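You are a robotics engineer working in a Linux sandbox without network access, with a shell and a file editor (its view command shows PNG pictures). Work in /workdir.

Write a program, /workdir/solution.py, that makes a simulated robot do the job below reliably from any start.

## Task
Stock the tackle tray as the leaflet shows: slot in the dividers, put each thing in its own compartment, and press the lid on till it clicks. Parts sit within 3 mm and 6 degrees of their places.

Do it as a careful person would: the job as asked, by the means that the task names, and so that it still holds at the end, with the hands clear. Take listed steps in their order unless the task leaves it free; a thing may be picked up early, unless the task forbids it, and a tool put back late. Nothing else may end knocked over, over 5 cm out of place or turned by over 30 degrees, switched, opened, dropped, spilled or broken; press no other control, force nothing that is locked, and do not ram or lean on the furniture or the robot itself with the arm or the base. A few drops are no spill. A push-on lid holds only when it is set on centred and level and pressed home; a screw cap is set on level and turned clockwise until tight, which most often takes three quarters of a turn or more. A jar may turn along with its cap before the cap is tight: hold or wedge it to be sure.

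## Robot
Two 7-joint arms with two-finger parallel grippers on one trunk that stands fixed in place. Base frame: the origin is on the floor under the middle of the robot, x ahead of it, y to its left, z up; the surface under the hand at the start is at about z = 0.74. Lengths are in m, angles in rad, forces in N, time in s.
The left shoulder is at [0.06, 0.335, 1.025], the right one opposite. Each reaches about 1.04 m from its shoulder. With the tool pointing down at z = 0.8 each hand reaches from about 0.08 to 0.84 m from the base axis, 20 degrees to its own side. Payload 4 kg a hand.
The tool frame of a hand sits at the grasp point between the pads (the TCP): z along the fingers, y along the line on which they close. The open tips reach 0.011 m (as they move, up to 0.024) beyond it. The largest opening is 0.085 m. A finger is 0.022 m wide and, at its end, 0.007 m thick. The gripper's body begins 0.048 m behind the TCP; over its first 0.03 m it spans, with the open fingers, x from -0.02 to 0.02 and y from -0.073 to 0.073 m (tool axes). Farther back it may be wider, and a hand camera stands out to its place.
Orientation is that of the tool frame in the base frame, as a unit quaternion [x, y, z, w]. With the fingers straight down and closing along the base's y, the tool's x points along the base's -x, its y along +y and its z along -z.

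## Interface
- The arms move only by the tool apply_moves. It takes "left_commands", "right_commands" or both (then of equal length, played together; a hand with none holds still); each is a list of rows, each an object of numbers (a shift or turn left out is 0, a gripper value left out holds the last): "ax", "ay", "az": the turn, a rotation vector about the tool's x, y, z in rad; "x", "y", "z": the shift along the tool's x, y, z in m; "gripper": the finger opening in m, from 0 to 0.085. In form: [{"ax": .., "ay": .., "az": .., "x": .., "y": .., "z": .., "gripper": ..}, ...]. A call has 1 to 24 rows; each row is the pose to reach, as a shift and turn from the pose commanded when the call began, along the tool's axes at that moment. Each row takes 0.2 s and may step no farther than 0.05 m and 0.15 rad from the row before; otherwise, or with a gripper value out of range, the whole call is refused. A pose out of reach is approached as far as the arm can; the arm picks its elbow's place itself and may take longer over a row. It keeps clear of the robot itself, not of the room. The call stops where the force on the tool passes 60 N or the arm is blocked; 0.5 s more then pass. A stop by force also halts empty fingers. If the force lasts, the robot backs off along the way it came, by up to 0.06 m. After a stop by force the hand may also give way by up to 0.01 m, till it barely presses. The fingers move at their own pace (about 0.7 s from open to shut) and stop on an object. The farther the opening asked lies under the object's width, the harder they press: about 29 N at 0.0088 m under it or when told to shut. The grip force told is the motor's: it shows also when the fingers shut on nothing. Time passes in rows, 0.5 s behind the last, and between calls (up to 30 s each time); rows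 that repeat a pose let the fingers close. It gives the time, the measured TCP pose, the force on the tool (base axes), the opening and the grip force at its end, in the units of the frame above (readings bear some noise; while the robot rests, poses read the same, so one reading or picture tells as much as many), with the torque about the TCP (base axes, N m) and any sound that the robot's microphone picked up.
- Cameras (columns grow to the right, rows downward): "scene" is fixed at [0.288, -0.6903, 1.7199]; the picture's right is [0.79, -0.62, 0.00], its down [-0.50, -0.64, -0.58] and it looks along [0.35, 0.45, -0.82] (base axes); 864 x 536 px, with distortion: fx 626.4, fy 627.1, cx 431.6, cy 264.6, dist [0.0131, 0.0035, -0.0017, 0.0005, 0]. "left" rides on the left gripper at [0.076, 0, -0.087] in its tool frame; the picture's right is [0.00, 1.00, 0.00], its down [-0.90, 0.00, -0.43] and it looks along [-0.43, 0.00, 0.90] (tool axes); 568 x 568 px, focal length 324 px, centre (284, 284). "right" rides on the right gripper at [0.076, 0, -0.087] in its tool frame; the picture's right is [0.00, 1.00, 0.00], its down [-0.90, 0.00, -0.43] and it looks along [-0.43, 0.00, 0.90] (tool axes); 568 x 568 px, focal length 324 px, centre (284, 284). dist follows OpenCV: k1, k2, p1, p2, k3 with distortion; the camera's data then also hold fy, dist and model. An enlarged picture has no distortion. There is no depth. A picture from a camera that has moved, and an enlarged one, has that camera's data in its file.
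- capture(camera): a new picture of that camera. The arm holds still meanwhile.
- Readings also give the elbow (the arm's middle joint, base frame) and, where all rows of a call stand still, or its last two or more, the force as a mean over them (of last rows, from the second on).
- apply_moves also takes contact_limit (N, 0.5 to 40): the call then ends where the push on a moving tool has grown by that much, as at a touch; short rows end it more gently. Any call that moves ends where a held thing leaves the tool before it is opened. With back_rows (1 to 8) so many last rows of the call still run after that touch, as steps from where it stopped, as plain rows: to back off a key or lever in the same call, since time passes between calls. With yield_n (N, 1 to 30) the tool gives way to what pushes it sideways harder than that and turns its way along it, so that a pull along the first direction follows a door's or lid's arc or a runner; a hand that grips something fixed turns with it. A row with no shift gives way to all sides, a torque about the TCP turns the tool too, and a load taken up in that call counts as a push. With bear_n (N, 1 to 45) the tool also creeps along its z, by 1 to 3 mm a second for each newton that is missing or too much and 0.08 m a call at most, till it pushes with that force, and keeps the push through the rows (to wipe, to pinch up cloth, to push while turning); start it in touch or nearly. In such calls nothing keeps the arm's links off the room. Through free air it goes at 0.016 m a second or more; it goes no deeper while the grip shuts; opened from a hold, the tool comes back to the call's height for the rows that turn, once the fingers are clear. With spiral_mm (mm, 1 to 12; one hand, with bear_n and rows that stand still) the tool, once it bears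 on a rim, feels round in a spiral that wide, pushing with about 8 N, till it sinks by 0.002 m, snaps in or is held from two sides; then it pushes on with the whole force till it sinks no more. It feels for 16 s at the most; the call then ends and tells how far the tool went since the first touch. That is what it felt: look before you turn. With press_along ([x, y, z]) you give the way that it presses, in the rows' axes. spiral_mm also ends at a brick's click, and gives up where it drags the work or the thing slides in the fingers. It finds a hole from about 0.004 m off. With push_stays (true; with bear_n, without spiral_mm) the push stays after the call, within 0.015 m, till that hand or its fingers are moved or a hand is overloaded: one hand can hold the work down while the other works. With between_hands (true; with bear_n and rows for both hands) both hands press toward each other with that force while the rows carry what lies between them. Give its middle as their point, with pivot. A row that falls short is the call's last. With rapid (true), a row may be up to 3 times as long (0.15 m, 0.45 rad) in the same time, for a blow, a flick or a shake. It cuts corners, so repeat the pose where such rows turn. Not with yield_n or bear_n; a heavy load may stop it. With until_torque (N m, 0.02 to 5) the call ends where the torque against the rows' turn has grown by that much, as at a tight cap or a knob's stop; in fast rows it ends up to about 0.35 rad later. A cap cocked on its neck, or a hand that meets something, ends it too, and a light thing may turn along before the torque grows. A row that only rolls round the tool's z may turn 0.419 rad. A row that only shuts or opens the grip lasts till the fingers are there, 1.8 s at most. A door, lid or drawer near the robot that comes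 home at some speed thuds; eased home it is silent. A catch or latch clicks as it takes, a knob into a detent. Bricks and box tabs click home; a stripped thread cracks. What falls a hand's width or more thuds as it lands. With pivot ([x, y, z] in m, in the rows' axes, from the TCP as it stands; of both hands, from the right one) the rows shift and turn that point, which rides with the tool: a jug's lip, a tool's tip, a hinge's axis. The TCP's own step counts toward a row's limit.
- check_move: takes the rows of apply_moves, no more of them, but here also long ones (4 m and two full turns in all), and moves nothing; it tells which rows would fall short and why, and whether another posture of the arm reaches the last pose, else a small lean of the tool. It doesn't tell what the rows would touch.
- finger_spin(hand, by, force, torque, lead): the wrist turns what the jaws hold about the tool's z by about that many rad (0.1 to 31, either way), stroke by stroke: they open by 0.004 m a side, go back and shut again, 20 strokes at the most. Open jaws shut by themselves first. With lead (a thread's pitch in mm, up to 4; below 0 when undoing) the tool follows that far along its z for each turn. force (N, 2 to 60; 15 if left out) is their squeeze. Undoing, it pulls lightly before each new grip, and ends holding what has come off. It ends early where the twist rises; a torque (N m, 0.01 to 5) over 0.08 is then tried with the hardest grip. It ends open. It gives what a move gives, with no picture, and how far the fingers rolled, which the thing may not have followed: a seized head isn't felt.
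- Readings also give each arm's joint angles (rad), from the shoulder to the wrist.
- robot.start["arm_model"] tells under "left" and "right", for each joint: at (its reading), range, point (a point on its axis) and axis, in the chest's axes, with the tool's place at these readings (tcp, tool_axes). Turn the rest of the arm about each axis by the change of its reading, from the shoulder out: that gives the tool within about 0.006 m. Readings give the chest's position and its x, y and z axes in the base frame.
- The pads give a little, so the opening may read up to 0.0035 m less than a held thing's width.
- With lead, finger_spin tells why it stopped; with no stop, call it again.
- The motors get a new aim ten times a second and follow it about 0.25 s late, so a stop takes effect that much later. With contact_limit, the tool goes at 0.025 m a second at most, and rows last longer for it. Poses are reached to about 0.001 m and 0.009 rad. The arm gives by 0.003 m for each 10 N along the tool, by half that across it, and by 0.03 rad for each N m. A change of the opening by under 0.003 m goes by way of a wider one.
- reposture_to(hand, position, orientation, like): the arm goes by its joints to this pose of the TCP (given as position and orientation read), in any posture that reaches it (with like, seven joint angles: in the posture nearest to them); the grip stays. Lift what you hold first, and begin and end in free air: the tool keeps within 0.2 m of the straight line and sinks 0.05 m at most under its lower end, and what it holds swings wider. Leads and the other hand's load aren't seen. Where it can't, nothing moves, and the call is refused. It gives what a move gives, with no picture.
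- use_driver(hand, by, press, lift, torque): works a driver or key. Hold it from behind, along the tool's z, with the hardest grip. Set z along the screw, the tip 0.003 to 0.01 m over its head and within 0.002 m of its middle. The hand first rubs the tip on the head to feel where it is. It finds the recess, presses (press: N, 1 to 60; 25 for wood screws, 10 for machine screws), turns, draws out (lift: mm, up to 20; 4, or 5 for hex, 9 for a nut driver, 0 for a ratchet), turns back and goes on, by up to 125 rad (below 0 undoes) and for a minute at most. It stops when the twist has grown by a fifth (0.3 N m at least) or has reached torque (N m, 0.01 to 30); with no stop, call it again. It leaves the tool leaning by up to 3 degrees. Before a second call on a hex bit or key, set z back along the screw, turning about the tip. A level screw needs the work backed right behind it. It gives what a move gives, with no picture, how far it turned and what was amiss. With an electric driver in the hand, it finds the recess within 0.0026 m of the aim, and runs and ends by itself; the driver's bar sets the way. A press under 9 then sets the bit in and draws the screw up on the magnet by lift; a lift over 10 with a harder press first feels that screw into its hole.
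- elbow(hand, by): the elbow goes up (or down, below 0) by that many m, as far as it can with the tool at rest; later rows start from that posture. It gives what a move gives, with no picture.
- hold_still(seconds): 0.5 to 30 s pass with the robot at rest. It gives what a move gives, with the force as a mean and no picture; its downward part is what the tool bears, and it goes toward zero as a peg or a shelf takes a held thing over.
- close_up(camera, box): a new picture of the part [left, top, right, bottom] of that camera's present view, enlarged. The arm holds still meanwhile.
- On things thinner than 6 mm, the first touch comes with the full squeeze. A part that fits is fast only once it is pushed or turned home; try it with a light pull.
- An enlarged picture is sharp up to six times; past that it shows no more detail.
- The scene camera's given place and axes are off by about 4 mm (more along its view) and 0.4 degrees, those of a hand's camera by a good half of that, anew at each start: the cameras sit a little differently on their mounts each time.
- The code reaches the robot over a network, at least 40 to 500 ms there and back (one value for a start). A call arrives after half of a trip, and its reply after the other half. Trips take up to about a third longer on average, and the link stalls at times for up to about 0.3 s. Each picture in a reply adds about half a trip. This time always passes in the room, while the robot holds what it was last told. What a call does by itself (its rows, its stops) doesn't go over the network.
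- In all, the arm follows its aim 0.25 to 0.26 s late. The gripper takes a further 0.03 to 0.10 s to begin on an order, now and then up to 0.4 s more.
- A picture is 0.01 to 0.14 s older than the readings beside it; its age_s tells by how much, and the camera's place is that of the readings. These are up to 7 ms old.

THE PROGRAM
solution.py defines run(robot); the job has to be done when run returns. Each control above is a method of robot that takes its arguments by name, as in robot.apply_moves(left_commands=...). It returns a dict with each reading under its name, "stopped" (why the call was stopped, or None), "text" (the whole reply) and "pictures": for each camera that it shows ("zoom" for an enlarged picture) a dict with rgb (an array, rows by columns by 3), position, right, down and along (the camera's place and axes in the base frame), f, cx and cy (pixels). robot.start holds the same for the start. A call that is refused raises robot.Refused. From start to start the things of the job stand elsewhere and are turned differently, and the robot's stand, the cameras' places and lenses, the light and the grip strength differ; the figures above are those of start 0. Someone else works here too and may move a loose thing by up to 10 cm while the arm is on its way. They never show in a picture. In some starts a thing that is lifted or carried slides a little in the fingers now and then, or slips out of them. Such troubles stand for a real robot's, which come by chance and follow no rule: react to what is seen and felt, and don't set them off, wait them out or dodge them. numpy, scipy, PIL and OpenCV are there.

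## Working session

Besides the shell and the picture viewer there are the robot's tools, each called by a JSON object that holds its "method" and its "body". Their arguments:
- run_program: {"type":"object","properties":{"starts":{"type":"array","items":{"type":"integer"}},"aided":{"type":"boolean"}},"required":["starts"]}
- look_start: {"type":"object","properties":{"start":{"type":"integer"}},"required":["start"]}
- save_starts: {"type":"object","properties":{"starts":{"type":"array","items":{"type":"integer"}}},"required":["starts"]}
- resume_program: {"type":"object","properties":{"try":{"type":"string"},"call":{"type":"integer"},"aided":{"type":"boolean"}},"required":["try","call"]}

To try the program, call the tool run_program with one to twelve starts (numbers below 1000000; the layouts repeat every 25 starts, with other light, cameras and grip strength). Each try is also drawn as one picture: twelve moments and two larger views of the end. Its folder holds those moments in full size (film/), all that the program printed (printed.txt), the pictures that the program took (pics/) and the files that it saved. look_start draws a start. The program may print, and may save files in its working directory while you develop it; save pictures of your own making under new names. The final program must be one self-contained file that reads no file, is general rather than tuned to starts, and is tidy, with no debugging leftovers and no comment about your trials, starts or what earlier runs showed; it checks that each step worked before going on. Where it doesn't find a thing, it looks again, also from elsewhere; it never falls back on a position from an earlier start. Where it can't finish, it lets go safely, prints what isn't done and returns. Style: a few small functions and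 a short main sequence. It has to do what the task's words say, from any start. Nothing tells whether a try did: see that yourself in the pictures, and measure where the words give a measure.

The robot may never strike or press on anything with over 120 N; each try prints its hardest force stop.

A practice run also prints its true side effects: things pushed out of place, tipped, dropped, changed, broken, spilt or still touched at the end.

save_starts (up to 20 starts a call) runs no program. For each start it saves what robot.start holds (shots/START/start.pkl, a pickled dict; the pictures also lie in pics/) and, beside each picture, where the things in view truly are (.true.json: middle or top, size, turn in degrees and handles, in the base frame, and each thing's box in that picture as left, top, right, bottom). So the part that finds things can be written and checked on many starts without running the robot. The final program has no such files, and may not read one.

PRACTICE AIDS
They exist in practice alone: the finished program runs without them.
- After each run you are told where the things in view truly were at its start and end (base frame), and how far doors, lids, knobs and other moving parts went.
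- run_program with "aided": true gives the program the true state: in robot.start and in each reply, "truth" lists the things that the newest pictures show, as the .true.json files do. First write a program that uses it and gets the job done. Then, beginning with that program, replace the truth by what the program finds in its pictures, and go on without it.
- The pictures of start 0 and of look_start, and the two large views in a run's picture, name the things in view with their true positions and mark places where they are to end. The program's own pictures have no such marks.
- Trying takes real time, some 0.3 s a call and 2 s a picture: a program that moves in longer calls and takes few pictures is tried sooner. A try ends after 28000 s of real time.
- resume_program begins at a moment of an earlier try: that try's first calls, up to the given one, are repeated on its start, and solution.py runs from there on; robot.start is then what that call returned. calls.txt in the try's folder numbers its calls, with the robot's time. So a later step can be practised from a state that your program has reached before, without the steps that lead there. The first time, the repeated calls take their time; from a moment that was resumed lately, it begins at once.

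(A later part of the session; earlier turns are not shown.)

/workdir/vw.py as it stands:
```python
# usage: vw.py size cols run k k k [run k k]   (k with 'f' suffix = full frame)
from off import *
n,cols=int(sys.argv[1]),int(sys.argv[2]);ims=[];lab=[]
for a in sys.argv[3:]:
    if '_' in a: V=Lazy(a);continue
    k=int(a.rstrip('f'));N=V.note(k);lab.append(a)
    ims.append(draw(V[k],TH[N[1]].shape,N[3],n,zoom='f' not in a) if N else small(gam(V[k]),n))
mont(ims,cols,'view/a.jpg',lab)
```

```bash
cd /workdir; for s in 51 52 28 35 41 44 47 33; do echo "== $s"; grep -E "Trouble|Traceback|Error|ABORT|END|Not done|stocked|WEDGED|BLOCKED|HEARD" runs/016_start$s/out.txt | cut -c1-150; done
```

```text
== 51
  WEDGED 0.03 0.0291
Trouble: the tray is not where it was. at [726.1 111.6 988.2] [ 734.5 -182.8  858.2] t 532.8
Trouble: the right camera's views of the tray disagree. at [417.2 566.5 976.3] [ 620.5 -158.9  881.6] t 565.7
Trouble: the right camera's views of the tray disagree. at [417.2 566.5 976.3] [ 621.6 -166.4  882.7] t 592.8
Trouble: the right camera's views of the tray disagree. at [417.2 566.5 976.3] [ 635.9 -165.7  880.6] t 619.3
Trouble: the right camera's views of the tray disagree. at [417.2 566.5 976.3] [ 625.5 -169.9  881. ] t 648.7
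Trouble: the right arm fell short. at [417.2 566.5 976.3] [ 694.6  -27.9 1006.1] t 668.5
Trouble: the right arm fell short. at [417.2 566.5 976.3] [ 687.1   33.2 1006.8] t 686.0
Trouble: the right arm fell short. at [417.2 566.5 976.3] [ 692.9   27.7 1011.6] t 702.5
Trouble: the right arm fell short. at [417.2 566.5 976.3] [ 689.9   32.9 1009.2] t 720.0
Trouble: the right arm fell short. at [417.2 566.5 976.3] [ 692.   -35.2 1005.4] t 737.9
ABORT
END wall 2221 cpu 44 apply 257/1864 captu 62/159 close 62/148
== 52
Trouble: what was held slipped out. at [733.1  68.2 989.5] [ 669.8 -140.9  858. ] t 61.8
Trouble: the green crankbait has moved. at [423.6 569.4 981.9] [603.9 -65.4 805.6] t 363.0
Trouble: the fingers took no proper hold. at [420.5 572.9 980.2] [673.8 -20.3 787.9] t 417.7
Trouble: what was held slipped out. at [420.5 572.9 980.2] [676.2 -20.5 825.8] t 418.8
Trouble: the fingers took no proper hold. at [420.5 572.9 980.2] [685.1 -21.2 787. ] t 447.4
Trouble: the fingers took no proper hold. at [420.5 572.9 980.2] [701.4 -17.7 788.1] t 470.9
Trouble: the fingers met something. at [420.5 572.9 980.2] [715.8 -30.2 799.4] t 496.2
Trouble: the fingers met something. at [420.5 572.9 980.2] [714.7 -24.2 796.2] t 522.8
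Trouble: the fingers met something. at [420.5 572.9 980.2] [714.  -24.3 796.1] t 550.2
ABORT
END wall 1187 cpu 44 apply 232/951 captu 45/90 close 49/89
== 28
Trouble: the pink minnow has moved. at [418.8 568.8 982.4] [535.2  70.1 804.4] t 386.9
  WEDGED 0.03 0.0289
Trouble: the fingers met something. at [630.  165.5 995. ] [632.1 -22.7 793.9] t 921.5
Trouble: the fingers met something. at [629.  164.9 995.9] [629.6 -24.3 793.6] t 955.3
Trouble: the fingers met something. at [628.  165.4 996.9] [628.  -24.1 793.7] t 987.6
  WEDGED 0.03 0.0289
Trouble: the fingers met something. at [630.7 160.2 994.9] [ 628.1 -113.   793.6] t 1083.2
Trouble: the fingers took no proper hold. at [632.2 160.2 996.1] [ 625.9 -104.7  793.7] t 1118.0
  WEDGED 0.03 0.0289
  HEARD ['heard: snap'] 1356.5
The tray is stocked and its lid has clicked on.
END wall 2489 cpu 83 apply 502/2035 captu 67/134 close 118/219
== 35
  WEDGED 0.03 0.0292
  WEDGED 0.03 0.0291
  WEDGED 0.03 0.0285
  HEARD ['heard: snap'] 1359.8
The tray is stocked and its lid has clicked on.
END wall 2595 cpu 80 apply 488/2162 captu 63/128 close 112/210
== 41
Trouble: what was held slipped out. at [679.8  12.  995. ] [ 620.6 -391.2  805.3] t 559.4
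  WEDGED 0.03 0.0288
Trouble: the second sinker does not go down into its compartment. at [675.9  11.2 994.8] [ 622.6 -306.   832.7] t 801.3
Trouble: the second sinker does not go down into its compartment. at [676.6  11.1 994.6] [ 623.3 -311.   832.5] t 880.9
Trouble: the second sinker does not go down into its compartment. at [676.3   1.  994.9] [ 623.2 -316.5  832. ] t 971.2
Trouble: the second sinker does not go down into its compartment. at [676.2  -8.7 994.4] [ 622.6 -322.5  834.5] t 1064.8
Trouble: the second sinker does not go down into its compartment. at [676.8  -9.2 995.1] [ 623.1 -319.9  833.6] t 1150.8
Trouble: the second sinker does not go down into its compartment. at [677.7  -8.2 994.2] [ 622.7 -319.2  832.7] t 1240.4
Trouble: the second sinker does not go down into its compartment. at [676.3  -7.3 993.7] [ 623.7 -321.5  834.9] t 1317.0
Trouble: the second sinker does not go down into its compartment. at [675.5  -8.2 993.9] [ 623.2 -319.4  832.2] t 1403.5
Trouble: the second sinker does not go down into its compartment. at [676.2  -8.7 993.4] [ 623.3 -319.6  832.6] t 1495.3
ABORT
END wall 2916 cpu 72 apply 553/2373 captu 82/166 close 134/290
== 44
Trouble: what was held slipped out. at [680.8 112.5 995.9] [ 619.  -273.9  859.5] t 270.6
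Trouble: what was held slipped out. at [420.5 571.3 980.5] [ 604.9 -273.2  858.2] t 377.7
  WEDGED 0.03 0.0287
  WEDGED 0.03 0.0291
Trouble: the right arm fell short. at [420.7 568.8 982.2] [523.9  33.2 859.8] t 822.2
Trouble: the right arm fell short. at [420.7 568.8 982.2] [522.   34.7 858.3] t 834.2
Trouble: the right arm fell short. at [420.7 568.8 982.2] [522.8  33.9 860.5] t 846.7
Trouble: the right arm fell short. at [420.7 568.8 982.2] [522.5  34.8 860.1] t 859.0
Trouble: the right arm fell short. at [420.7 568.8 982.2] [522.2  34.8 859.1] t 870.8
Trouble: the right arm fell short. at [420.7 568.8 982.2] [521.6  35.4 859.1] t 882.9
ABORT
END wall 1707 cpu 69 apply 351/1369 captu 57/108 close 93/147
== 47
Trouble: what was held slipped out. at [640.1  63.6 994.6] [ 572.8 -185.   856.8] t 95.1
  WEDGED 0.03 0.0286
Trouble: the fingers met something. at [629.7  64.2 993.6] [ 627.7 -349.2  802.7] t 677.5
Trouble: the fingers met something. at [630.8  63.4 994. ] [ 626.5 -352.   804.5] t 715.2
Trouble: the fingers met something. at [631.8  64.3 993.7] [ 628.5 -340.9  808.8] t 751.3
Trouble: the first bobber does not go down into its compartment. at [ 575.3 -123.5  836.2] [ 628.2 -524.3  994.2] t 976.4
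Trouble: the first bobber does not go down into its compartment. at [ 574.2 -123.4  834.7] [ 627.2 -523.7  993.6] t 1047.8
Trouble: the tray is not where it was. at [ 575.5 -119.8  838.3] [ 627.2 -532.8  996. ] t 1095.2
Trouble: the fingers met something. at [630.1  52.9 994. ] [ 629.4 -139.1  809.3] t 1439.7
Trouble: the fingers met something. at [ 635.2 -111.9  821. ] [ 628.3 -532.2  992.8] t 1477.8
Trouble: the fingers met something. at [632.5  53.2 992.8] [ 629.8 -135.2  802.5] t 1508.7
ABORT
END wall 2697 cpu 98 apply 605/2220 captu 69/120 close 151/243
== 33
  BLOCKED [-0.56  0.99  1.5 ] []
Trouble: what was held slipped out. at [679.8 163.7 993.8] [ 625.5 -202.2  860.6] t 298.1
Trouble: what was held slipped out. at [678.9 162.8 992.6] [ 635.3 -197.4  859.1] t 324.0
Trouble: what was held slipped out. at [678.6 161.2 995.9] [ 623.4 -202.3  804.3] t 582.2
  WEDGED 0.03 0.0287
Trouble: the tray is not where it was. at [619.4 -19.6 839.4] [ 678.3 -424.3  990.7] t 703.5
Trouble: what was held slipped out. at [684.4 148.5 860.3] [ 679.9 -423.2  993.6] t 1052.2
Trouble: what was held slipped out. at [417.6 569.2 978.1] [ 610.  -124.4  861.9] t 1156.7
Trouble: the tray is not where it was. at [680.5 163.  994.8] [ 613.5 -148.7  829.3] t 1199.2
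Trouble: the tray is not where it was. at [669.7 161.6 992.5] [ 612.8 -152.2  830.6] t 1261.9
Trouble: the fingers met something. at [669.2 142.2 992. ] [ 601.7 -109.5  814.9] t 1311.3
ABORT
END wall 2454 cpu 70 apply 472/2058 captu 66/145 close 98/183
```

```bash
cd /workdir; sed -n '/leaflet/,$p' runs/016_start35/out.txt | cut -c1-190
```

```text
  leaflet 0.19300000000000006 0.22600000000000003 [58, 59, 60, 61]
  sighted first bobber 0.96 [575.8 129.5 754.3] [ -1.36  -2.15 -74.32]
  sighted swivel pot 0.86 [619.3 197.1 765.7] [  0.35   4.81 116.96]
  sighted yellow crankbait 0.83 [424.3  37.9 752.3] [-6.11  3.65  1.38]
  sighted split shot pot 0.79 [809.3 144.  753.9] [ -1.01 -13.99 -29.47]
  sighted blue minnow 0.78 [724.1  91.8 752.9] [   8.64   15.42 -120.19]
  sighted red crankbait 0.71 [733.8 262.7 749.6] [  0.76   0.6  -62.11]
  sighted green crankbait 0.69 [414.4 288.6 749.7] [-41.69 -13.1   12.33]
  sighted pink minnow 0.64 [521.  294.4 755. ] [-123.03 -127.52   20.41]
  sighted first sinker 0.63 [626.   99.6 753.5] [ -10.61    5.77 -149.64]
  sighted second bobber 0.63 [609.9 301.1 753.4] [-119.35   10.59  -15.85]
  sighted second sinker 0.55 [390.9 -98.3 753.7] [ 18.68 -19.54 -67.19]
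second sinker 1 t 350 wall 811 cpu 28 apply 147/635 captu 30/65 close 32/66
  inspect right [62, 63] [389.7 -99.  749.9] [ 98.61 -57.89 -57.42] tilt 107 moved [-1.22 -0.74 -3.87] [0.9  0.85 1.03 0.87]
  plan [('l', inf), ('l', inf), ('l', 11.1), ('r', inf), ('r', inf), ('r', 17.7)] spot [0.51 0.07 0.75]
  move left 11.1 0.034 pick [ 379. -102.  763.] [ 17.   0. -57.] put [523.  77. 773.] [15.  0. 46.]
  track [64] [-0.76  0.09 -0.07 -0.03 -0.5  -0.19] [0.84 0.82]
  took 20.1 [-0.09  0.07  0.3   0.51  2.35 -0.78] [ 0.1 -0.4  0.2]
  staged False [0.29 0.62 2.23] [0.8 0.2 1.7] 20.1 []
second sinker 2 t 420 wall 917 cpu 29 apply 161/734 captu 31/67 close 34/70
  inspect right [65, 66] [509.5  73.4 761.2] [  -0.93   -0.45 -118.62] tilt 1 moved [ 1.03 -0.1  -6.31] [0.79 0.82 0.79 0.86]
  plan [('l', 1.3), ('l', 0.9), ('l', 5.0), ('r', 0.6), ('r', 1.1), ('r', 4.9)] spot [0.51 0.07 0.75]
  move right 0.6 0.034 pick [510.  73. 774.] [57.  0.  0.] put [ 574. -153.  777.] [-90.  -0.  -1.]
  track [67] [ 0.01  0.17  0.8  -0.35  0.59  0.19] [0.71 0.76]
  took 20.2 [-0.24 -0.23 -0.9   7.18 -0.68 -1.09] [-1.5  0.7  0.3]
  track [69, 70] [ 0.17  0.05 -0.3   0.01  0.86  0.1 ] [0.57 0.55 0.55 0.35]
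  laid False [0.34 0.63 0.72] [0.1 0.6 0.5] [-0.01, -0.02, -0.03] 20.2 []
second sinker 3 t 471 wall 1015 cpu 32 apply 178/817 captu 33/71 close 38/78
  inspect right [71, 72] [ 573.8 -153.2  765.1] [  0.27  -0.   -74.34] tilt 0 moved [-0.44  0.06  1.1 ] [0.57 0.77 0.68 0.81]
  error 0.1 0.3 [  -0.02   -0.1     1.1     0.26   -0.26 -164.75]
yellow crankbait 1 t 481 wall 1034 cpu 33 apply 182/831 captu 33/71 close 40/81
  inspect right [73, 74] [425.2  33.4 760. ] [-1.86 -0.33 -1.21] tilt 2 moved [ 0.88 -4.52  7.64] [0.75 1.07 0.78 1.04]
  plan [('l', 3.7), ('l', 3.0), ('l', 5.0), ('r', 2.7), ('r', 3.1), ('r', 4.9)] spot [0.5  0.08 0.75]
  move right 2.7 0.034 pick [437.  34. 776.] [179.   3.   6.] put [ 634. -118.  779.] [-90.   1.   5.]
  track [75] [ 0.81  0.1   0.55  0.01 -0.31 -0.07] [0.54 1.03]
  took 25.6 [-0.82  0.53 -0.39 -2.77  1.47  3.57] [ 0.2 -0.3 -0.4]
  track [77, 78] [ 0.6   0.22 -0.17 -0.43  1.95  0.78] [0.62 0.78 0.48 0.51]
  laid False [1.17 0.36 1.22] [-0.3  0.7  0.6] [0.03, -0.02, -0.02] 25.6 []
  WEDGED 0.03 0.0292
yellow crankbait 2 t 543 wall 1155 cpu 36 apply 203/938 captu 35/75 close 44/90
  inspect right [79, 80] [ 634.3 -129.4  763.9] [ 0.04 -0.25 90.62] tilt 0 moved [0.23 0.74 0.86] [0.77 1.01 0.79 1.03]
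  error 1.9 0.3 [ 1.92  0.08  0.86 -0.13 -0.19  0.13]
first sinker 1 t 553 wall 1175 cpu 37 apply 207/954 captu 35/75 close 46/93
  inspect right [81, 82] [621.4 101.2 761.1] [ -0.14   0.55 -14.12] tilt 1 moved [-4.6   1.58  7.56] [0.78 0.87 0.76 0.74]
  plan [('l', 1.1), ('l', 0.6), ('l', 2.8), ('r', 0.9), ('r', 1.4), ('r', 3.1)] spot [0.5  0.08 0.75]
  move left 0.6 0.034 pick [621. 101. 774.] [7. 0. 0.] put [ 573. -109.  777.] [90.  0. -1.]
  track [83] [ 0.28  0.88  0.43  0.99 -0.52 -0.05] [0.68 0.86]
  took 20.5 [ 0.18  0.8   0.3   5.73  4.38 -1.96] [ 0.6 -0.7  1.7]
  track [85, 86] [ 0.83  0.88 -0.3   0.65  0.24 -0.03] [0.58 0.59 0.58 0.33]
  laid False [-0.79  1.03  0.95] [0.1 0.3 0.7] [0.0, -0.01, -0.04] 20.5 []
first sinker 2 t 602 wall 1269 cpu 39 apply 224/1033 captu 37/80 close 50/101
  inspect right [87, 88] [ 571.9 -108.2  765.2] [ 0.24 -0.18 74.05] tilt 0 moved [-1.37  0.51  1.21] [0.52 0.77 0.69 0.86]
  error 1.6 0.3 [  1.18   1.07   1.21   0.04  -0.28 -16.36]
first bobber 1 t 616 wall 1295 cpu 40 apply 229/1054 captu 37/80 close 52/104
  inspect right [89, 90] [571.4 131.  763.9] [-0.79  0.65 27.46] tilt 1 moved [-4.43  1.5   9.59] [1.02 1.11 1.01 1.13]
  plan [('l', 1.1), ('l', 0.6), ('l', 2.9), ('r', 0.6), ('r', 1.1), ('r', 2.9)] spot [0.5  0.08 0.75]
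  move right 0.6 0.043 pick [571. 131. 780.] [64.  0.  0.] put [572. -19. 784.] [-90.   0.  -1.]
  track [91] [-1.33 -0.72 -0.21  0.19  0.13  0.24] [0.95 1.05]
  took 28.2 [-0.9  -0.35  1.03  2.33  3.82  1.65] [-0.1 -0.1 -0.6]
  track [93, 94] [ 0.88  0.04 -0.91  0.2  -0.79  0.36] [0.77 0.69 0.64 0.48]
  laid False [-0.2  -0.02 -1.48] [-0.7 -0.1  0. ] [0.0, 0.03, -0.03] 28.2 []
first bobber 2 t 664 wall 1392 cpu 42 apply 242/1138 captu 39/84 close 56/112
  inspect right [95, 96] [570.5 -19.7 767.4] [ -0.1    1.87 122.89] tilt 2 moved [-1.56 -0.23 -0.95] [0.95 1.04 0.99 1.09]
  error 0.6 1.5 [-0.39  0.39 -0.95  1.05  1.15 32.11]
blue minnow 1 t 673 wall 1409 cpu 43 apply 246/1150 captu 39/84 close 58/115
  inspect right [97, 98] [726.3  98.  759.2] [   1.3    -1.77 -124.49] tilt 2 moved [2.21 6.15 6.31] [0.89 1.   0.72 1.06]
  plan [('l', 3.8), ('l', 3.3), ('l', 3.2), ('r', inf), ('r', inf), ('r', 4.8)] spot [0.5  0.08 0.75]
  move left 3.2 0.033 pick [723.  95. 776.] [56. -3.  0.] put [500.  82. 775.] [-90.   0.   0.]
  track [99] [-0.68 -0.49 -0.64  0.18 -0.07 -0.19] [0.73 1.02]
  took 18.7 [-0.6   0.87  0.19 -5.45 -1.89 -6.05] [0.7 0.3 0.5]
  staged False [0.24 1.15 1.1 ] [0.1 0.1 0.3] 18.7 []
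blue minnow 2 t 716 wall 1484 cpu 46 apply 259/1218 captu 40/86 close 60/119
  inspect right [100, 101] [498.6  77.7 759.2] [ 0.08  0.75 90.02] tilt 1 moved [-1.21 -0.57 -0.36] [0.62 1.02 0.74 1.04]
  plan [('l', 2.5), ('l', 2.0), ('l', 5.0), ('r', 0.7), ('r', 1.2), ('r', 5.1)] spot [0.5  0.08 0.75]
  move right 0.7 0.033 pick [499.  82. 774.] [-90.   0.   0.] put [693. -59. 777.] [-89.   1.   0.]
  track [102] [ 0.05 -0.34 -0.03 -0.06 -0.29 -0.09] [0.71 1.02]
  took 18.9 [-0.43 -0.23  0.2  -0.    2.83  5.99] [-0.9  1.4  2.8]
  track [104, 105] [ 0.78  1.47 -0.68  0.5  -0.    0.22] [0.71 0.71 0.31 0.32]
  laid False [-0.19 -1.    0.58] [-0.3  0.7  0.8] [0.01, -0.03, -0.02] 18.9 []
blue minnow 3 t 771 wall 1591 cpu 49 apply 278/1309 captu 42/90 close 64/127
  inspect right [106, 107] [691.6 -62.5 761.7] [ 0.3  -0.21 92.03] tilt 0 moved [-0.78 -0.34 -0.53] [0.78 0.98 0.78 1.01]
  error 0.8 1.2 [-0.2   0.77 -0.53  0.06 -0.32  1.15]
swivel pot 1 t 780 wall 1608 cpu 50 apply 282/1322 captu 42/90 close 66/131
  inspect left [108, 109] [618.7 197.7 761.2] [  0.17  -0.03 -58.9 ] tilt 0 moved [-0.64  0.58 -4.48] [0.88 1.05 0.87 1.06]
  plan [('l', 3.7), ('l', 3.3), ('l', 2.6), ('r', 2.5), ('r', 3.0), ('r', 3.0)] spot [0.5  0.08 0.75]
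  move right 2.5 0.047 pick [617. 194. 788.] [ 65.   0. -17.] put [ 573. -240.  792.] [-89.   0. -17.]
  track [110] [ 0.77 -0.92  0.26 -0.39 -0.12  0.  ] [0.78 1.04]
  took 32.3 [-0.37  0.26  0.2  -3.31  4.6  -7.27] [-0.8  0.5  2.5]
  track [112, 113] [ 0.58 -0.13  0.36  0.33  0.61  0.3 ] [0.75 0.66 0.55 0.61]
  laid True [ 0.69  0.75 -2.2 ] [ 1.1  0.2 -0.8] [-0.03, -0.01, -0.02] 32.3 []
swivel pot 2 t 845 wall 1730 cpu 52 apply 305/1429 captu 44/94 close 70/139
  inspect right [114, 115] [ 573.7 -243.4  764.8] [ -0.19   0.36 171.83] tilt 0 moved [ 0.3   0.45 -0.17] [0.87 1.12 0.84 1.11]
  error 0.2 0.3 [ 0.21 -0.05 -0.17  0.09  0.28 81.  ]
split shot pot 1 t 854 wall 1745 cpu 53 apply 309/1440 captu 44/94 close 72/142
  inspect left [116, 117] [808.7 143.4 750.5] [-0.11  0.07 25.47] tilt 0 moved [-0.66 -0.61 -3.43] [0.57 1.01 0.73 1.02]
  plan [('l', 3.0), ('l', 2.6), ('l', 3.0), ('r', 7.7), ('r', 8.2), ('r', 3.9)] spot [0.5  0.08 0.75]
  move left 2.6 0.047 pick [806. 147. 777.] [129.   0.  17.] put [ 573. -195.  792.] [91. -0. 17.]
  track [118] [-0.08 -0.19 -0.35  0.35 -0.53 -0.34] [0.46 0.97]
  took 32.2 [ 1.22  0.02 -0.7   0.05  3.81  1.31] [-0.1  0.1  0.1]
  track [120, 121] [-0.5   0.96  0.41  0.42  0.74 -1.55] [0.64 0.82 0.66 0.72]
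  laid True [-0.05 -0.16 -2.01] [ 0.7 -0.4 -0.3] [0.0, 0.03, 0.01] 32.2 []
split shot pot 2 t 908 wall 1829 cpu 55 apply 328/1511 captu 46/98 close 76/149
  inspect right [122, 123] [ 572.2 -198.2  764.4] [  0.96   0.08 -29.6 ] tilt 1 moved [-0.6  -0.65 -0.61] [0.51 1.06 0.63 1.03]
  error 0.7 1.0 [   0.41   -0.53   -0.61    0.88   -0.75 -120.21]
pink minnow 1 t 922 wall 1848 cpu 56 apply 333/1527 captu 46/98 close 78/152
  inspect left [124, 125] [520.3 302.4 752.2] [-11.31  -9.1  -88.15] tilt 13 moved [-0.73  8.07 -2.85] [0.81 0.96 0.76 0.92]
  plan [('l', inf), ('l', inf), ('l', 4.0), ('r', inf), ('r', inf), ('r', 6.3)] spot [0.5  0.08 0.75]
  move left 4.0 0.033 pick [520. 302. 768.] [92.  0. 11.] put [500.  82. 773.] [-90.   0.   0.]
  track [126] [-0.32 -0.24 -0.15 -0.02  0.02 -0.19] [0.7  0.96]
  took 17.9 [-0.95  0.19  0.17 -1.35  3.03  1.29] [ 0.4 -0.1  0.8]
  staged False [0.14 0.25 0.83] [-0.1  0.7  1. ] 17.9 []
pink minnow 2 t 970 wall 1918 cpu 58 apply 349/1588 captu 47/100 close 80/156
  inspect right [127, 128] [498.6  77.3 759.1] [ 1.14  0.04 89.38] tilt 1 moved [-1.25  0.13  0.14] [0.67 1.04 0.74 1.03]
  plan [('l', inf), ('l', inf), ('l', 5.3), ('r', 0.8), ('r', 1.2), ('r', 5.3)] spot [0.5  0.08 0.75]
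  move right 0.8 0.033 pick [499.  81. 774.] [-91.   0.   0.] put [ 693. -193.  777.] [-89.   1.  -1.]
  track [129] [ 0.15 -0.28  0.09 -0.11 -0.29  0.07] [0.75 1.03]
  took 19.1 [0.68 0.8  0.32 0.   0.   0.41] [0.2 1.1 0.6]
  track [131, 132] [ 0.88  0.29 -1.12 -1.22  2.01  1.58] [0.7  0.69 0.29 0.37]
  laid False [-0.54  0.23  0.19] [ 0.1 -0.7 -0.3] [-0.04, -0.01, 0.0] 19.1 []
pink minnow 3 t 1023 wall 2015 cpu 62 apply 366/1672 captu 49/104 close 84/163
  inspect right [133, 134] [ 691.4 -197.6  761.4] [ 3.1  -2.89 89.58] tilt 4 moved [-1.34 -0.53 -0.81] [0.83 0.91 0.81 0.99]
  error 1.3 4.0 [-0.14  1.29 -0.81  0.11 -3.82 -1.06]
green crankbait 1 t 1033 wall 2029 cpu 63 apply 370/1682 captu 49/104 close 86/166
  inspect left [135, 136] [416.1 288.5 748.3] [ 0.11  0.19 15.16] tilt 0 moved [ 1.75 -0.08 -1.38] [0.65 0.98 0.78 1.03]
  plan [('l', inf), ('l', 8.0), ('l', 7.9), ('r', 11.2), ('r', 11.6), ('r', 10.9)] spot [0.5  0.08 0.75]
  move left 7.9 0.04 pick [428. 295. 769.] [ 15. -11.   0.] put [497.  82. 780.] [ 90. -11.   0.]
  track [137] [-0.1   0.58  0.07 -0.15  0.18 -0.25] [0.54 0.98]
  took 25.1 [-0.12  0.62 -1.32 -3.47 -4.46 -4.  ] [-0.1 -0.5  0.5]
  staged False [-0.72  0.55  1.05] [0.4 0.3 0.9] 25.1 []
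green crankbait 2 t 1074 wall 2083 cpu 64 apply 383/1730 captu 50/105 close 88/169
  inspect right [138, 139] [499.6  68.9 760.1] [ 0.35 -0.28 89.1 ] tilt 0 moved [-0.75 -0.17  1.11] [0.55 1.05 0.61 1.06]
  plan [('l', inf), ('l', inf), ('l', 4.8), ('r', 0.7), ('r', 1.2), ('r', 4.8)] spot [0.5  0.08 0.75]
  move right 0.7 0.04 pick [500.  82. 775.] [-91.   0.   0.] put [ 632. -207.  777.] [-89.   0.  -0.]
  track [140] [-0.54  0.28  0.11 -0.13  0.02 -0.13] [0.67 1.01]
  took 25.2 [-0.01 -0.96 -0.65 -0.02 -2.83 -0.12] [-0.9 -0.7  0.1]
  track [142, 143] [ 0.64  0.9  -0.04  0.42  1.94 -0.53] [0.67 0.8  0.38 0.47]
  laid False [ 0.1  -1.01  0.89] [ 0.7 -0.2 -0.2] [0.0, -0.01, -0.02] 25.3 []
  WEDGED 0.03 0.0291
green crankbait 3 t 1130 wall 2181 cpu 67 apply 403/1815 captu 52/108 close 92/176
  inspect right [144, 145] [ 631.2 -229.2  763.4] [ 0.48 -0.1  90.8 ] tilt 0 moved [-1.18 -8.9   0.45] [0.72 1.01 0.72 1.  ]
  error 3.8 0.6 [-3.76 -0.5   0.45  0.24 -0.37  0.47]
  plan [] spot [0.5  0.08 0.75]
second bobber 1 t 1140 wall 2196 cpu 69 apply 407/1825 captu 52/108 close 94/179
  inspect left [146, 147] [610.5 300.7 753.3] [-114.56   -8.79  -21.2 ] tilt 114 moved [ 0.58 -0.38 -0.15] [0.67 1.05 0.45 1.05]
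  plan [('l', inf), ('l', inf), ('l', 9.5), ('r', inf), ('r', inf), ('r', 27.2)] spot [0.5  0.08 0.75]
  move left 9.5 0.043 pick [613. 313. 763.] [-102.    0.  -52.] put [510.  85. 776.] [15.  0. 46.]
  track [148] [ 0.25  0.71 -0.05 -0.2   0.04 -0.11] [0.7  1.05]
  took 28.3 [-0.19 -0.17  0.07 -0.05 -1.2  -1.35] [0.2 0.3 3.2]
  staged False [ 0.44 -0.03  0.39] [ 0.9 -0.2  0.3] 28.3 []
second bobber 2 t 1181 wall 2257 cpu 70 apply 421/1880 captu 53/111 close 96/182
  inspect right [149, 150] [502.9  82.2 764.1] [  -1.59    0.76 -104.61] tilt 2 moved [ 3.62  0.68 -0.54] [1.02 1.09 1.02 1.13]
  plan [('l', 1.1), ('l', 0.6), ('l', 5.0), ('r', 0.7), ('r', 1.2), ('r', 5.1)] spot [0.5  0.08 0.75]
  move left 0.6 0.043 pick [503.  82. 780.] [12.  0.  0.] put [569. -69. 784.] [90.  0. -2.]
  track [151] [-0.39  0.1  -0.23  0.16 -0.25 -0.05] [0.91 0.97]
  took 27.8 [-0.22 -0.27 -0.51 -4.19  1.56 -5.95] [-0.2 -0.3 -0.4]
  track [153, 154] [-1.08  0.72  0.15  1.15  0.22 -0.13] [0.84 0.64 0.61 0.47]
  laid False [-0.13 -1.24 -0.07] [0.1 0.  0.2] [-0.01, -0.05, -0.01] 27.8 []
second bobber 3 t 1233 wall 2342 cpu 73 apply 437/1952 captu 55/115 close 100/188
  inspect right [155, 156] [567.1 -69.7 767.6] [-0.19 -0.33 73.29] tilt 0 moved [-1.8  -1.9  -0.73] [1.04 1.08 1.01 1.07]
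  error 1.2 0.4 [ -0.8    0.92  -0.73  -0.34  -0.09 -17.35]
red crankbait 1 t 1247 wall 2363 cpu 74 apply 442/1969 captu 55/115 close 102/192
  inspect left [157, 158] [733.1 260.2 759.3] [  0.09  -2.76 -64.31] tilt 3 moved [-0.72 -2.49  9.73] [0.59 1.04 0.76 1.03]
  plan [('l', 2.9), ('l', 2.3), ('l', 5.2), ('r', inf), ('r', inf), ('r', 18.2)] spot [0.5  0.08 0.75]
  move left 2.3 0.04 pick [738. 248. 775.] [-64.   3.   0.] put [629. -32. 778.] [91.  1.  2.]
  track [159] [ 0.31  0.21 -0.72 -0.19 -0.13  0.06] [0.57 0.92]
  took 25.7 [-1.77 -0.67 -0.85  0.03 -3.02  4.1 ] [-0.3 -0.1  0.6]
  track [161, 162] [ 1.8   1.    0.31 -0.95  0.49  0.96] [0.6  0.74 0.24 0.48]
  laid False [0.14 0.46 0.68] [ 0.2 -0.3  0.2] [0.02, -0.01, -0.02] 25.7 []
  WEDGED 0.03 0.0285
red crankbait 2 t 1299 wall 2458 cpu 76 apply 462/2051 captu 57/118 close 106/198
  inspect right [163, 164] [628.  -45.8 762.2] [ 0.53 -0.38 92.41] tilt 1 moved [-0.31 -1.26 -0.77] [0.66 1.06 0.72 1.04]
  error 0.7 2.0 [ 0.06  0.69 -0.77  0.1  -0.58  1.9 ]
lid
  spot lid [ 562.8 -507.4  750. ] [ 0.   0.  82.5] 0.6269326
  lid [166, 167] [ 562.8 -506.2  748.7] [ 0.37 -0.33 82.98] 164.0
  handle 37.56704
  lid [170, 171] [ 628.4 -134.3  804.6] [-0.3  -0.21  0.78] 111.0
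  in hand [-0.69 -0.77  1.48 -2.69  4.5   2.28]
  set [ 0.75 -0.65 -5.39] []
  HEARD ['heard: snap'] 1359.8
  press 22 [ 630.8 -134.9  819.9] ['heard: snap']
  lid [173, 174] [ 630.  -134.3  782.8] [-0.15  0.12  0.71] 152.0
  end [-0.1   0.6   0.49  1.53  0.93  0.12]
The tray is stocked and its lid has clicked on.
END wall 2595 cpu 80 apply 488/2162 captu 63/128 close 112/210
```

```bash
cd /workdir; f() { sed -n '/leaflet/,$p' runs/$1/out.txt | grep -v "sighted\|  plan" | sed 's/ wall .*//; s/  */ /g' | cut -c1-170; }; f 016_start52 | head -42; echo; f 016_start28 | sed -n '/red crankbait 1/,/green crankbait 3/p'
```

```text
 leaflet 0.15300000000000002 0.23900000000000007 [60, 61, 62, 63]
green crankbait 1 t 316
 inspect right [64, 65] [608.7 -53. 759.6] [ 0.05 -0.11 -102.25] tilt 0 moved [-1.43 6.02 9.67] [0.55 1.01 0.87 0.97]
 move right 0.8 0.04 pick [605. -66. 775.] [78. -3. 0.] put [ 736. -306. 778.] [-90. -3. -0.]
 track [66] [-0.25 -0.02 -0.19 0. 0.09 -0.06] [-0.6 0.13]
Trouble: the green crankbait has moved. at [423.6 569.4 981.9] [603.9 -65.4 805.6] t 363.0
green crankbait 2 t 363
 inspect right [68, 69] [623.2 -70.6 770.6] [ 58.82 -70.49 -23.28] tilt 91 moved [ 14.55 -17.62 11.04] [-0.06 0.13 -0.29 0.1 ]
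 leaflet 0.15300000000000002 0.23900000000000007 [70]
green crankbait 3 t 388
 inspect right [71, 72] [680. -9.6 759.8] [ -1. 0.62 -104.03] tilt 1 moved [-2.49 -1.25 7.17] [0.57 1.01 0.87 1.03]
 move right 16.3 0.04 pick [671. -21. 784.] [ 76. -23. 0.] put [623. -34. 783.] [-120. -20. 0.]
 track [73] [-0.01 0.8 -0.62 0.02 0.29 -2.46] [0.81 0.96]
Trouble: the fingers took no proper hold. at [420.5 572.9 980.2] [673.8 -20.3 787.9] t 417.7
green crankbait 4 t 418
Trouble: what was held slipped out. at [420.5 572.9 980.2] [676.2 -20.5 825.8] t 418.8
green crankbait 5 t 419
 inspect right [75, 76] [694.5 -10.2 759.3] [ -0.2 -0.39 -100.84] tilt 0 moved [14.47 -0.59 -0.5 ] [0.8 0.95 0.77 1.02]
 move right 20.9 0.04 pick [686. -22. 783.] [ 79. -26. 0.] put [623. -34. 783.] [-120. -20. 0.]
 track [77] [-0.65 -0.02 1.03 0.19 -0.01 0.5 ] [0.8 0.95]
Trouble: the fingers took no proper hold. at [420.5 572.9 980.2] [685.1 -21.2 787. ] t 447.4
green crankbait 6 t 447
 inspect right [79, 80] [709.8 -9.3 759.1] [ 0.05 0.64 -113.06] tilt 1 moved [15.24 0.87 -0.25] [0.8 1. 0.74 1.02]
 move right 30.6 0.04 pick [699. -19. 783.] [-83. 20. -11.] put [621. -31. 784.] [120. 9. -6.]
 track [81] [ 0.72 0.11 0.25 -0.16 0.71 0.02] [0.76 1.01]
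Trouble: the fingers took no proper hold. at [420.5 572.9 980.2] [701.4 -17.7 788.1] t 470.9
green crankbait 7 t 471
 inspect right [83, 84] [722.5 -9.5 758.7] [ -0.04 0.14 -109. ] tilt 0 moved [12.74 -0.23 -0.4 ] [0.78 0.98 0.79 0.95]
 move right 4.9 0.04 pick [718. -25. 777.] [ 71. 3. -11.] put [ 735. -304. 781.] [-90. 3. -11.]
 track [85] [ 0.74 0.5 -0.42 0.04 -0.09 -0.88] [0.75 1.02]
Trouble: the fingers met something. at [420.5 572.9 980.2] [715.8 -30.2 799.4] t 496.2
green crankbait 8 t 496
 inspect right [87, 88] [722.3 -8.9 759.8] [ 0.11 0.27 -110.17] tilt 0 moved [-0.17 0.62 1.16] [0.82 0.99 0.71 0.99]
 move right 3.7 0.04 pick [717. -23. 776.] [70. -3. -6.] put [ 736. -306. 779.] [-90. -3. -6.]
 track [89] [ 0.8 0.62 0.37 0.09 -0.39 -0.3 ] [0.76 1.03]
Trouble: the fingers met something. at [420.5 572.9 980.2] [714.7 -24.2 796.2] t 522.8
green crankbait 9 t 523
 inspect right [91, 92] [722.1 -9.3 758.6] [ -0.02 0.36 -110.93] tilt 0 moved [-0.27 -0.4 -1.28] [0.84 1.02 0.76 0.96]
 move right 4.1 0.04 pick [716. -23. 776.] [69. -3. -6.] put [ 736. -306. 780.] [-90. -3. -6.]
 track [93] [ 0.54 0.67 0.69 -0.04 -0.44 -0.27] [0.77 0.99]
Trouble: the fingers met something. at [420.5 572.9 980.2] [714. -24.3 796.1] t 550.2
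ABORT

red crankbait 1 t 842
 inspect left [125, 126] [626.9 291.1 751.9] [-8.18 8.97 96.09] tilt 11 moved [ 0.57 -1.08 2.56] [0.66 1.08 0.52 1.08]
 move left 0.9 0.04 pick [625. 306. 765.] [97. 0. 6.] put [634. -28. 778.] [90. -1. -5.]
 track [127] [ 0.25 0.09 -0. -0.18 0. -0.01] [0.53 0.96]
 took 25.2 [-0.08 -0.66 -1.71 0.06 0.85 1.78] [ 0.3 -0.1 0.1]
 track [129, 130] [ 0.4 -0.01 1.26 -0.06 -0.33 1.37] [0.62 0.79 0.21 0.5 ]
 laid False [0.85 1.18 1.66] [0. 0. 0.2] [-0.01, -0.01, -0.01] 25.2 []
 WEDGED 0.03 0.0289
red crankbait 2 t 894
 inspect right [131, 132] [632.2 -36.6 763.4] [-0.21 0.2 88.46] tilt 0 moved [-2.35 3.1 0.43] [0.72 1.06 0.75 1.07]
 error 3.4 1.7 [ 2.75 1.98 0.43 -0.01 0.27 -1.7 ]
 move right 14.6 0.03 pick [633. -23. 779.] [58. 0. 0.] put [480. 83. 774.] [60. 0. 0.]
Trouble: the fingers met something. at [630. 165.5 995. ] [632.1 -22.7 793.9] t 921.5
red crankbait 3 t 922
 inspect right [134, 135] [630.1 -37. 763.5] [-0.35 0.36 88.31] tilt 0 moved [-2.07 -0.33 0.11] [0.75 1.08 0.72 1.05]
 error 3.0 2.4 [ 2.46 1.77 0.54 0.01 0.45 -2.41]
 move right 16.7 0.03 pick [631. -23. 779.] [58. 0. 0.] put [480. 83. 774.] [60. 0. 0.]
Trouble: the fingers met something. at [629. 164.9 995.9] [629.6 -24.3 793.6] t 955.3
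red crankbait 4 t 955
 inspect right [137, 138] [628. -38.1 763.9] [-0.2 -0.06 88.42] tilt 0 moved [-2.16 -1.1 0.32] [0.76 1.08 0.72 1.06]
 error 3.1 2.7 [ 2.33 2.02 0.85 -0.16 0.09 -2.69]
 move right 18.7 0.03 pick [628. -25. 779.] [58. 0. 0.] put [480. 83. 775.] [60. 0. 0.]
Trouble: the fingers met something. at [628. 165.4 996.9] [628. -24.1 793.7] t 987.6
red crankbait 5 t 988
 inspect right [140, 141] [626.5 -38.1 762.9] [-0.38 0.02 88.59] tilt 0 moved [-1.45 -0.03 -0.97] [0.73 1.08 0.68 1.08]
 error 3.0 3.0 [ 2.55 1.55 -0.11 -0.23 0.26 -2.97]
yellow crankbait 1 t 1010
 inspect left [142, 143] [729.9 258.4 759.7] [-8.2 -3.85 65.59] tilt 9 moved [-0.5 -0.57 3.79] [0.73 1.08 0.73 1.06]
 move left 1.6 0.04 pick [735. 274. 775.] [66. -9. 11.] put [ 630. -115. 778.] [92. -0. 10.]
 track [144] [ 0.31 -0.08 0.37 0.14 0.34 0.31] [0.54 1.01]
 took 25.1 [ 0.14 0.85 -0.43 3.25 -2.51 3.14] [-0.5 -0.6 0.7]
 track [146, 147] [-0.84 -0.37 -1.96 0.22 0.39 -0.12] [0.59 0.67 0.25 0.57]
 laid True [-0.2 0.95 -0.58] [0.9 0. 0.9] [0.0, 0.01, -0.02] 25.1 []
 WEDGED 0.03 0.0289
yellow crankbait 2 t 1061
 inspect right [148, 149] [ 628.1 -125.2 763.7] [ 0.05 0.02 91.03] tilt 0 moved [-2.7 4.5 0.73] [0.81 1.07 0.82 1.08]
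 error 3.1 0.3 [ 2.73 1.54 0.73 0.05 -0.02 -0.33]
 move right 14.6 0.03 pick [ 628. -112. 779.] [61. 0. 0.] put [480. 83. 775.] [60. 0. 0.]
Trouble: the fingers met something. at [630.7 160.2 994.9] [ 628.1 -113. 793.6] t 1083.2
yellow crankbait 3 t 1083
 inspect right [151, 152] [ 626.8 -125.9 764. ] [ 0.07 0.02 90.81] tilt 0 moved [-1.24 -0.67 0.25] [0.81 1.08 0.8 1.05]
 error 2.9 0.9 [ 2.53 1.4 0.98 0.05 -0.03 -0.91]
 move right 21.8 0.03 pick [ 627. -107. 787.] [61. -9. 17.] put [480. 88. 782.] [60. -9. 17.]
Trouble: the fingers took no proper hold. at [632.2 160.2 996.1] [ 625.9 -104.7 793.7] t 1118.0
yellow crankbait 4 t 1118
 inspect right [154, 155] [ 629.8 -140.1 764. ] [ 0.01 -0.08 68.4 ] tilt 0 moved [ 2.97 -14.22 0.05] [0.76 1.01 0.82 1.02]
 error 11.9 23.4 [-11.58 -2.91 1.03 -0.05 -0.06 -23.43]
green crankbait 1 t 1141
 inspect left [156, 157] [539.3 312.3 749.4] [ 49.39 -170.94 9.01] tilt 174 moved [-0.1 1.6 -4.06] [0.62 1.07 0.76 1.08]
 move left 32.2 0.04 pick [518. 298. 766.] [ 32. 6. -57.] put [482. 93. 802.] [75. -3. 46.]
 track [158] [ 0.57 -0.06 0.32 -0.09 -0.56 0.28] [0.57 1. ]
 took 25.1 [-0.26 0.77 0.24 0.02 0.83 -6.91] [-0.3 0. 0.4]
 staged False [ 0.64 -0.76 0.06] [-0.2 0.2 1. ] 25.1 []
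green crankbait 2 t 1182
 inspect right [159, 160] [484.5 111.4 759.1] [ 0.32 -1.73 86.39] tilt 2 moved [ 6.55 39.44 -21.61] [0.74 1.06 0.62 0.98]
 move right 0.7 0.04 pick [485. 125. 774.] [-94. 0. 0.] put [ 629. -205. 777.] [-88. -1. -1.]
 track [161] [-0.07 -0.06 0.48 0.02 -0.16 0.5 ] [0.68 1.03]
 took 25.6 [ 0.26 -0.65 -0.81 4.2 -1.55 -1.83] [-1. -0.2 0.1]
 track [163, 164] [ 0.71 1.19 -0.67 -0.17 0.33 -0.2 ] [0.7 0.8 0.33 0.45]
 laid True [-1.39 -0.03 -0.45] [ 0.2 -0.4 0.5] [-0.02, 0.01, -0.02] 25.6 []
 WEDGED 0.03 0.0289
green crankbait 3 t 1239
```

```bash
cd /workdir; grep -E "sighted|divider|Trouble" runs/016_start52/out.txt | head -24; python vw.py 380 3 016_start52 60f 70f 71f 73f 87f 89f
```

```text
divider -1 2
Trouble: what was held slipped out. at [733.1  68.2 989.5] [ 669.8 -140.9  858. ] t 61.8
divider -1 2
divider -1 1
divider 0 1
divider -1 0
divider 1 0
divider -1 -1
divider 0 -1
divider -1 -2
  sighted second bobber 0.97 [619.5  50.4 764.9] [ -4.27  -1.01 -77.9 ]
  sighted first bobber 0.96 [809.7  34.7 757.4] [ -1.78   2.04 -69.69]
  sighted swivel pot 0.86 [681.  166.9 757.2] [-0.04  1.43 71.42]
  sighted split shot pot 0.83 [711.  -33.3 754.5] [-13.45  13.77  20.63]
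  sighted yellow crankbait 0.82 [530.6 -50.9 754.4] [-53.03  11.61 -11.17]
  sighted green crankbait 0.81 [610.1 -59.  749.9] [  -1.66  -11.21 -104.06]
  sighted pink minnow 0.78 [813.3 -29.1 752.6] [  21.85  -73.83 -157.32]
  sighted blue minnow 0.66 [868.   78.9 759.7] [68.97 18.92  8.24]
  sighted red crankbait 0.6 [619.5 213.3 747.9] [ -14.14   10.63 -117.04]
  sighted second sinker 0.6 [914.7  28.2 749.7] [-0.34  0.26 -0.9 ]
  sighted first sinker 0.57 [537.6 166.5 749.4] [   0.53   -0.25 -122.73]
Trouble: the green crankbait has moved. at [423.6 569.4 981.9] [603.9 -65.4 805.6] t 363.0
  sighted green crankbait 0.8 [682.5  -8.3 752.7] [ -9.26  34.99 -99.54]
Trouble: the fingers took no proper hold. at [420.5 572.9 980.2] [673.8 -20.3 787.9] t 417.7
```

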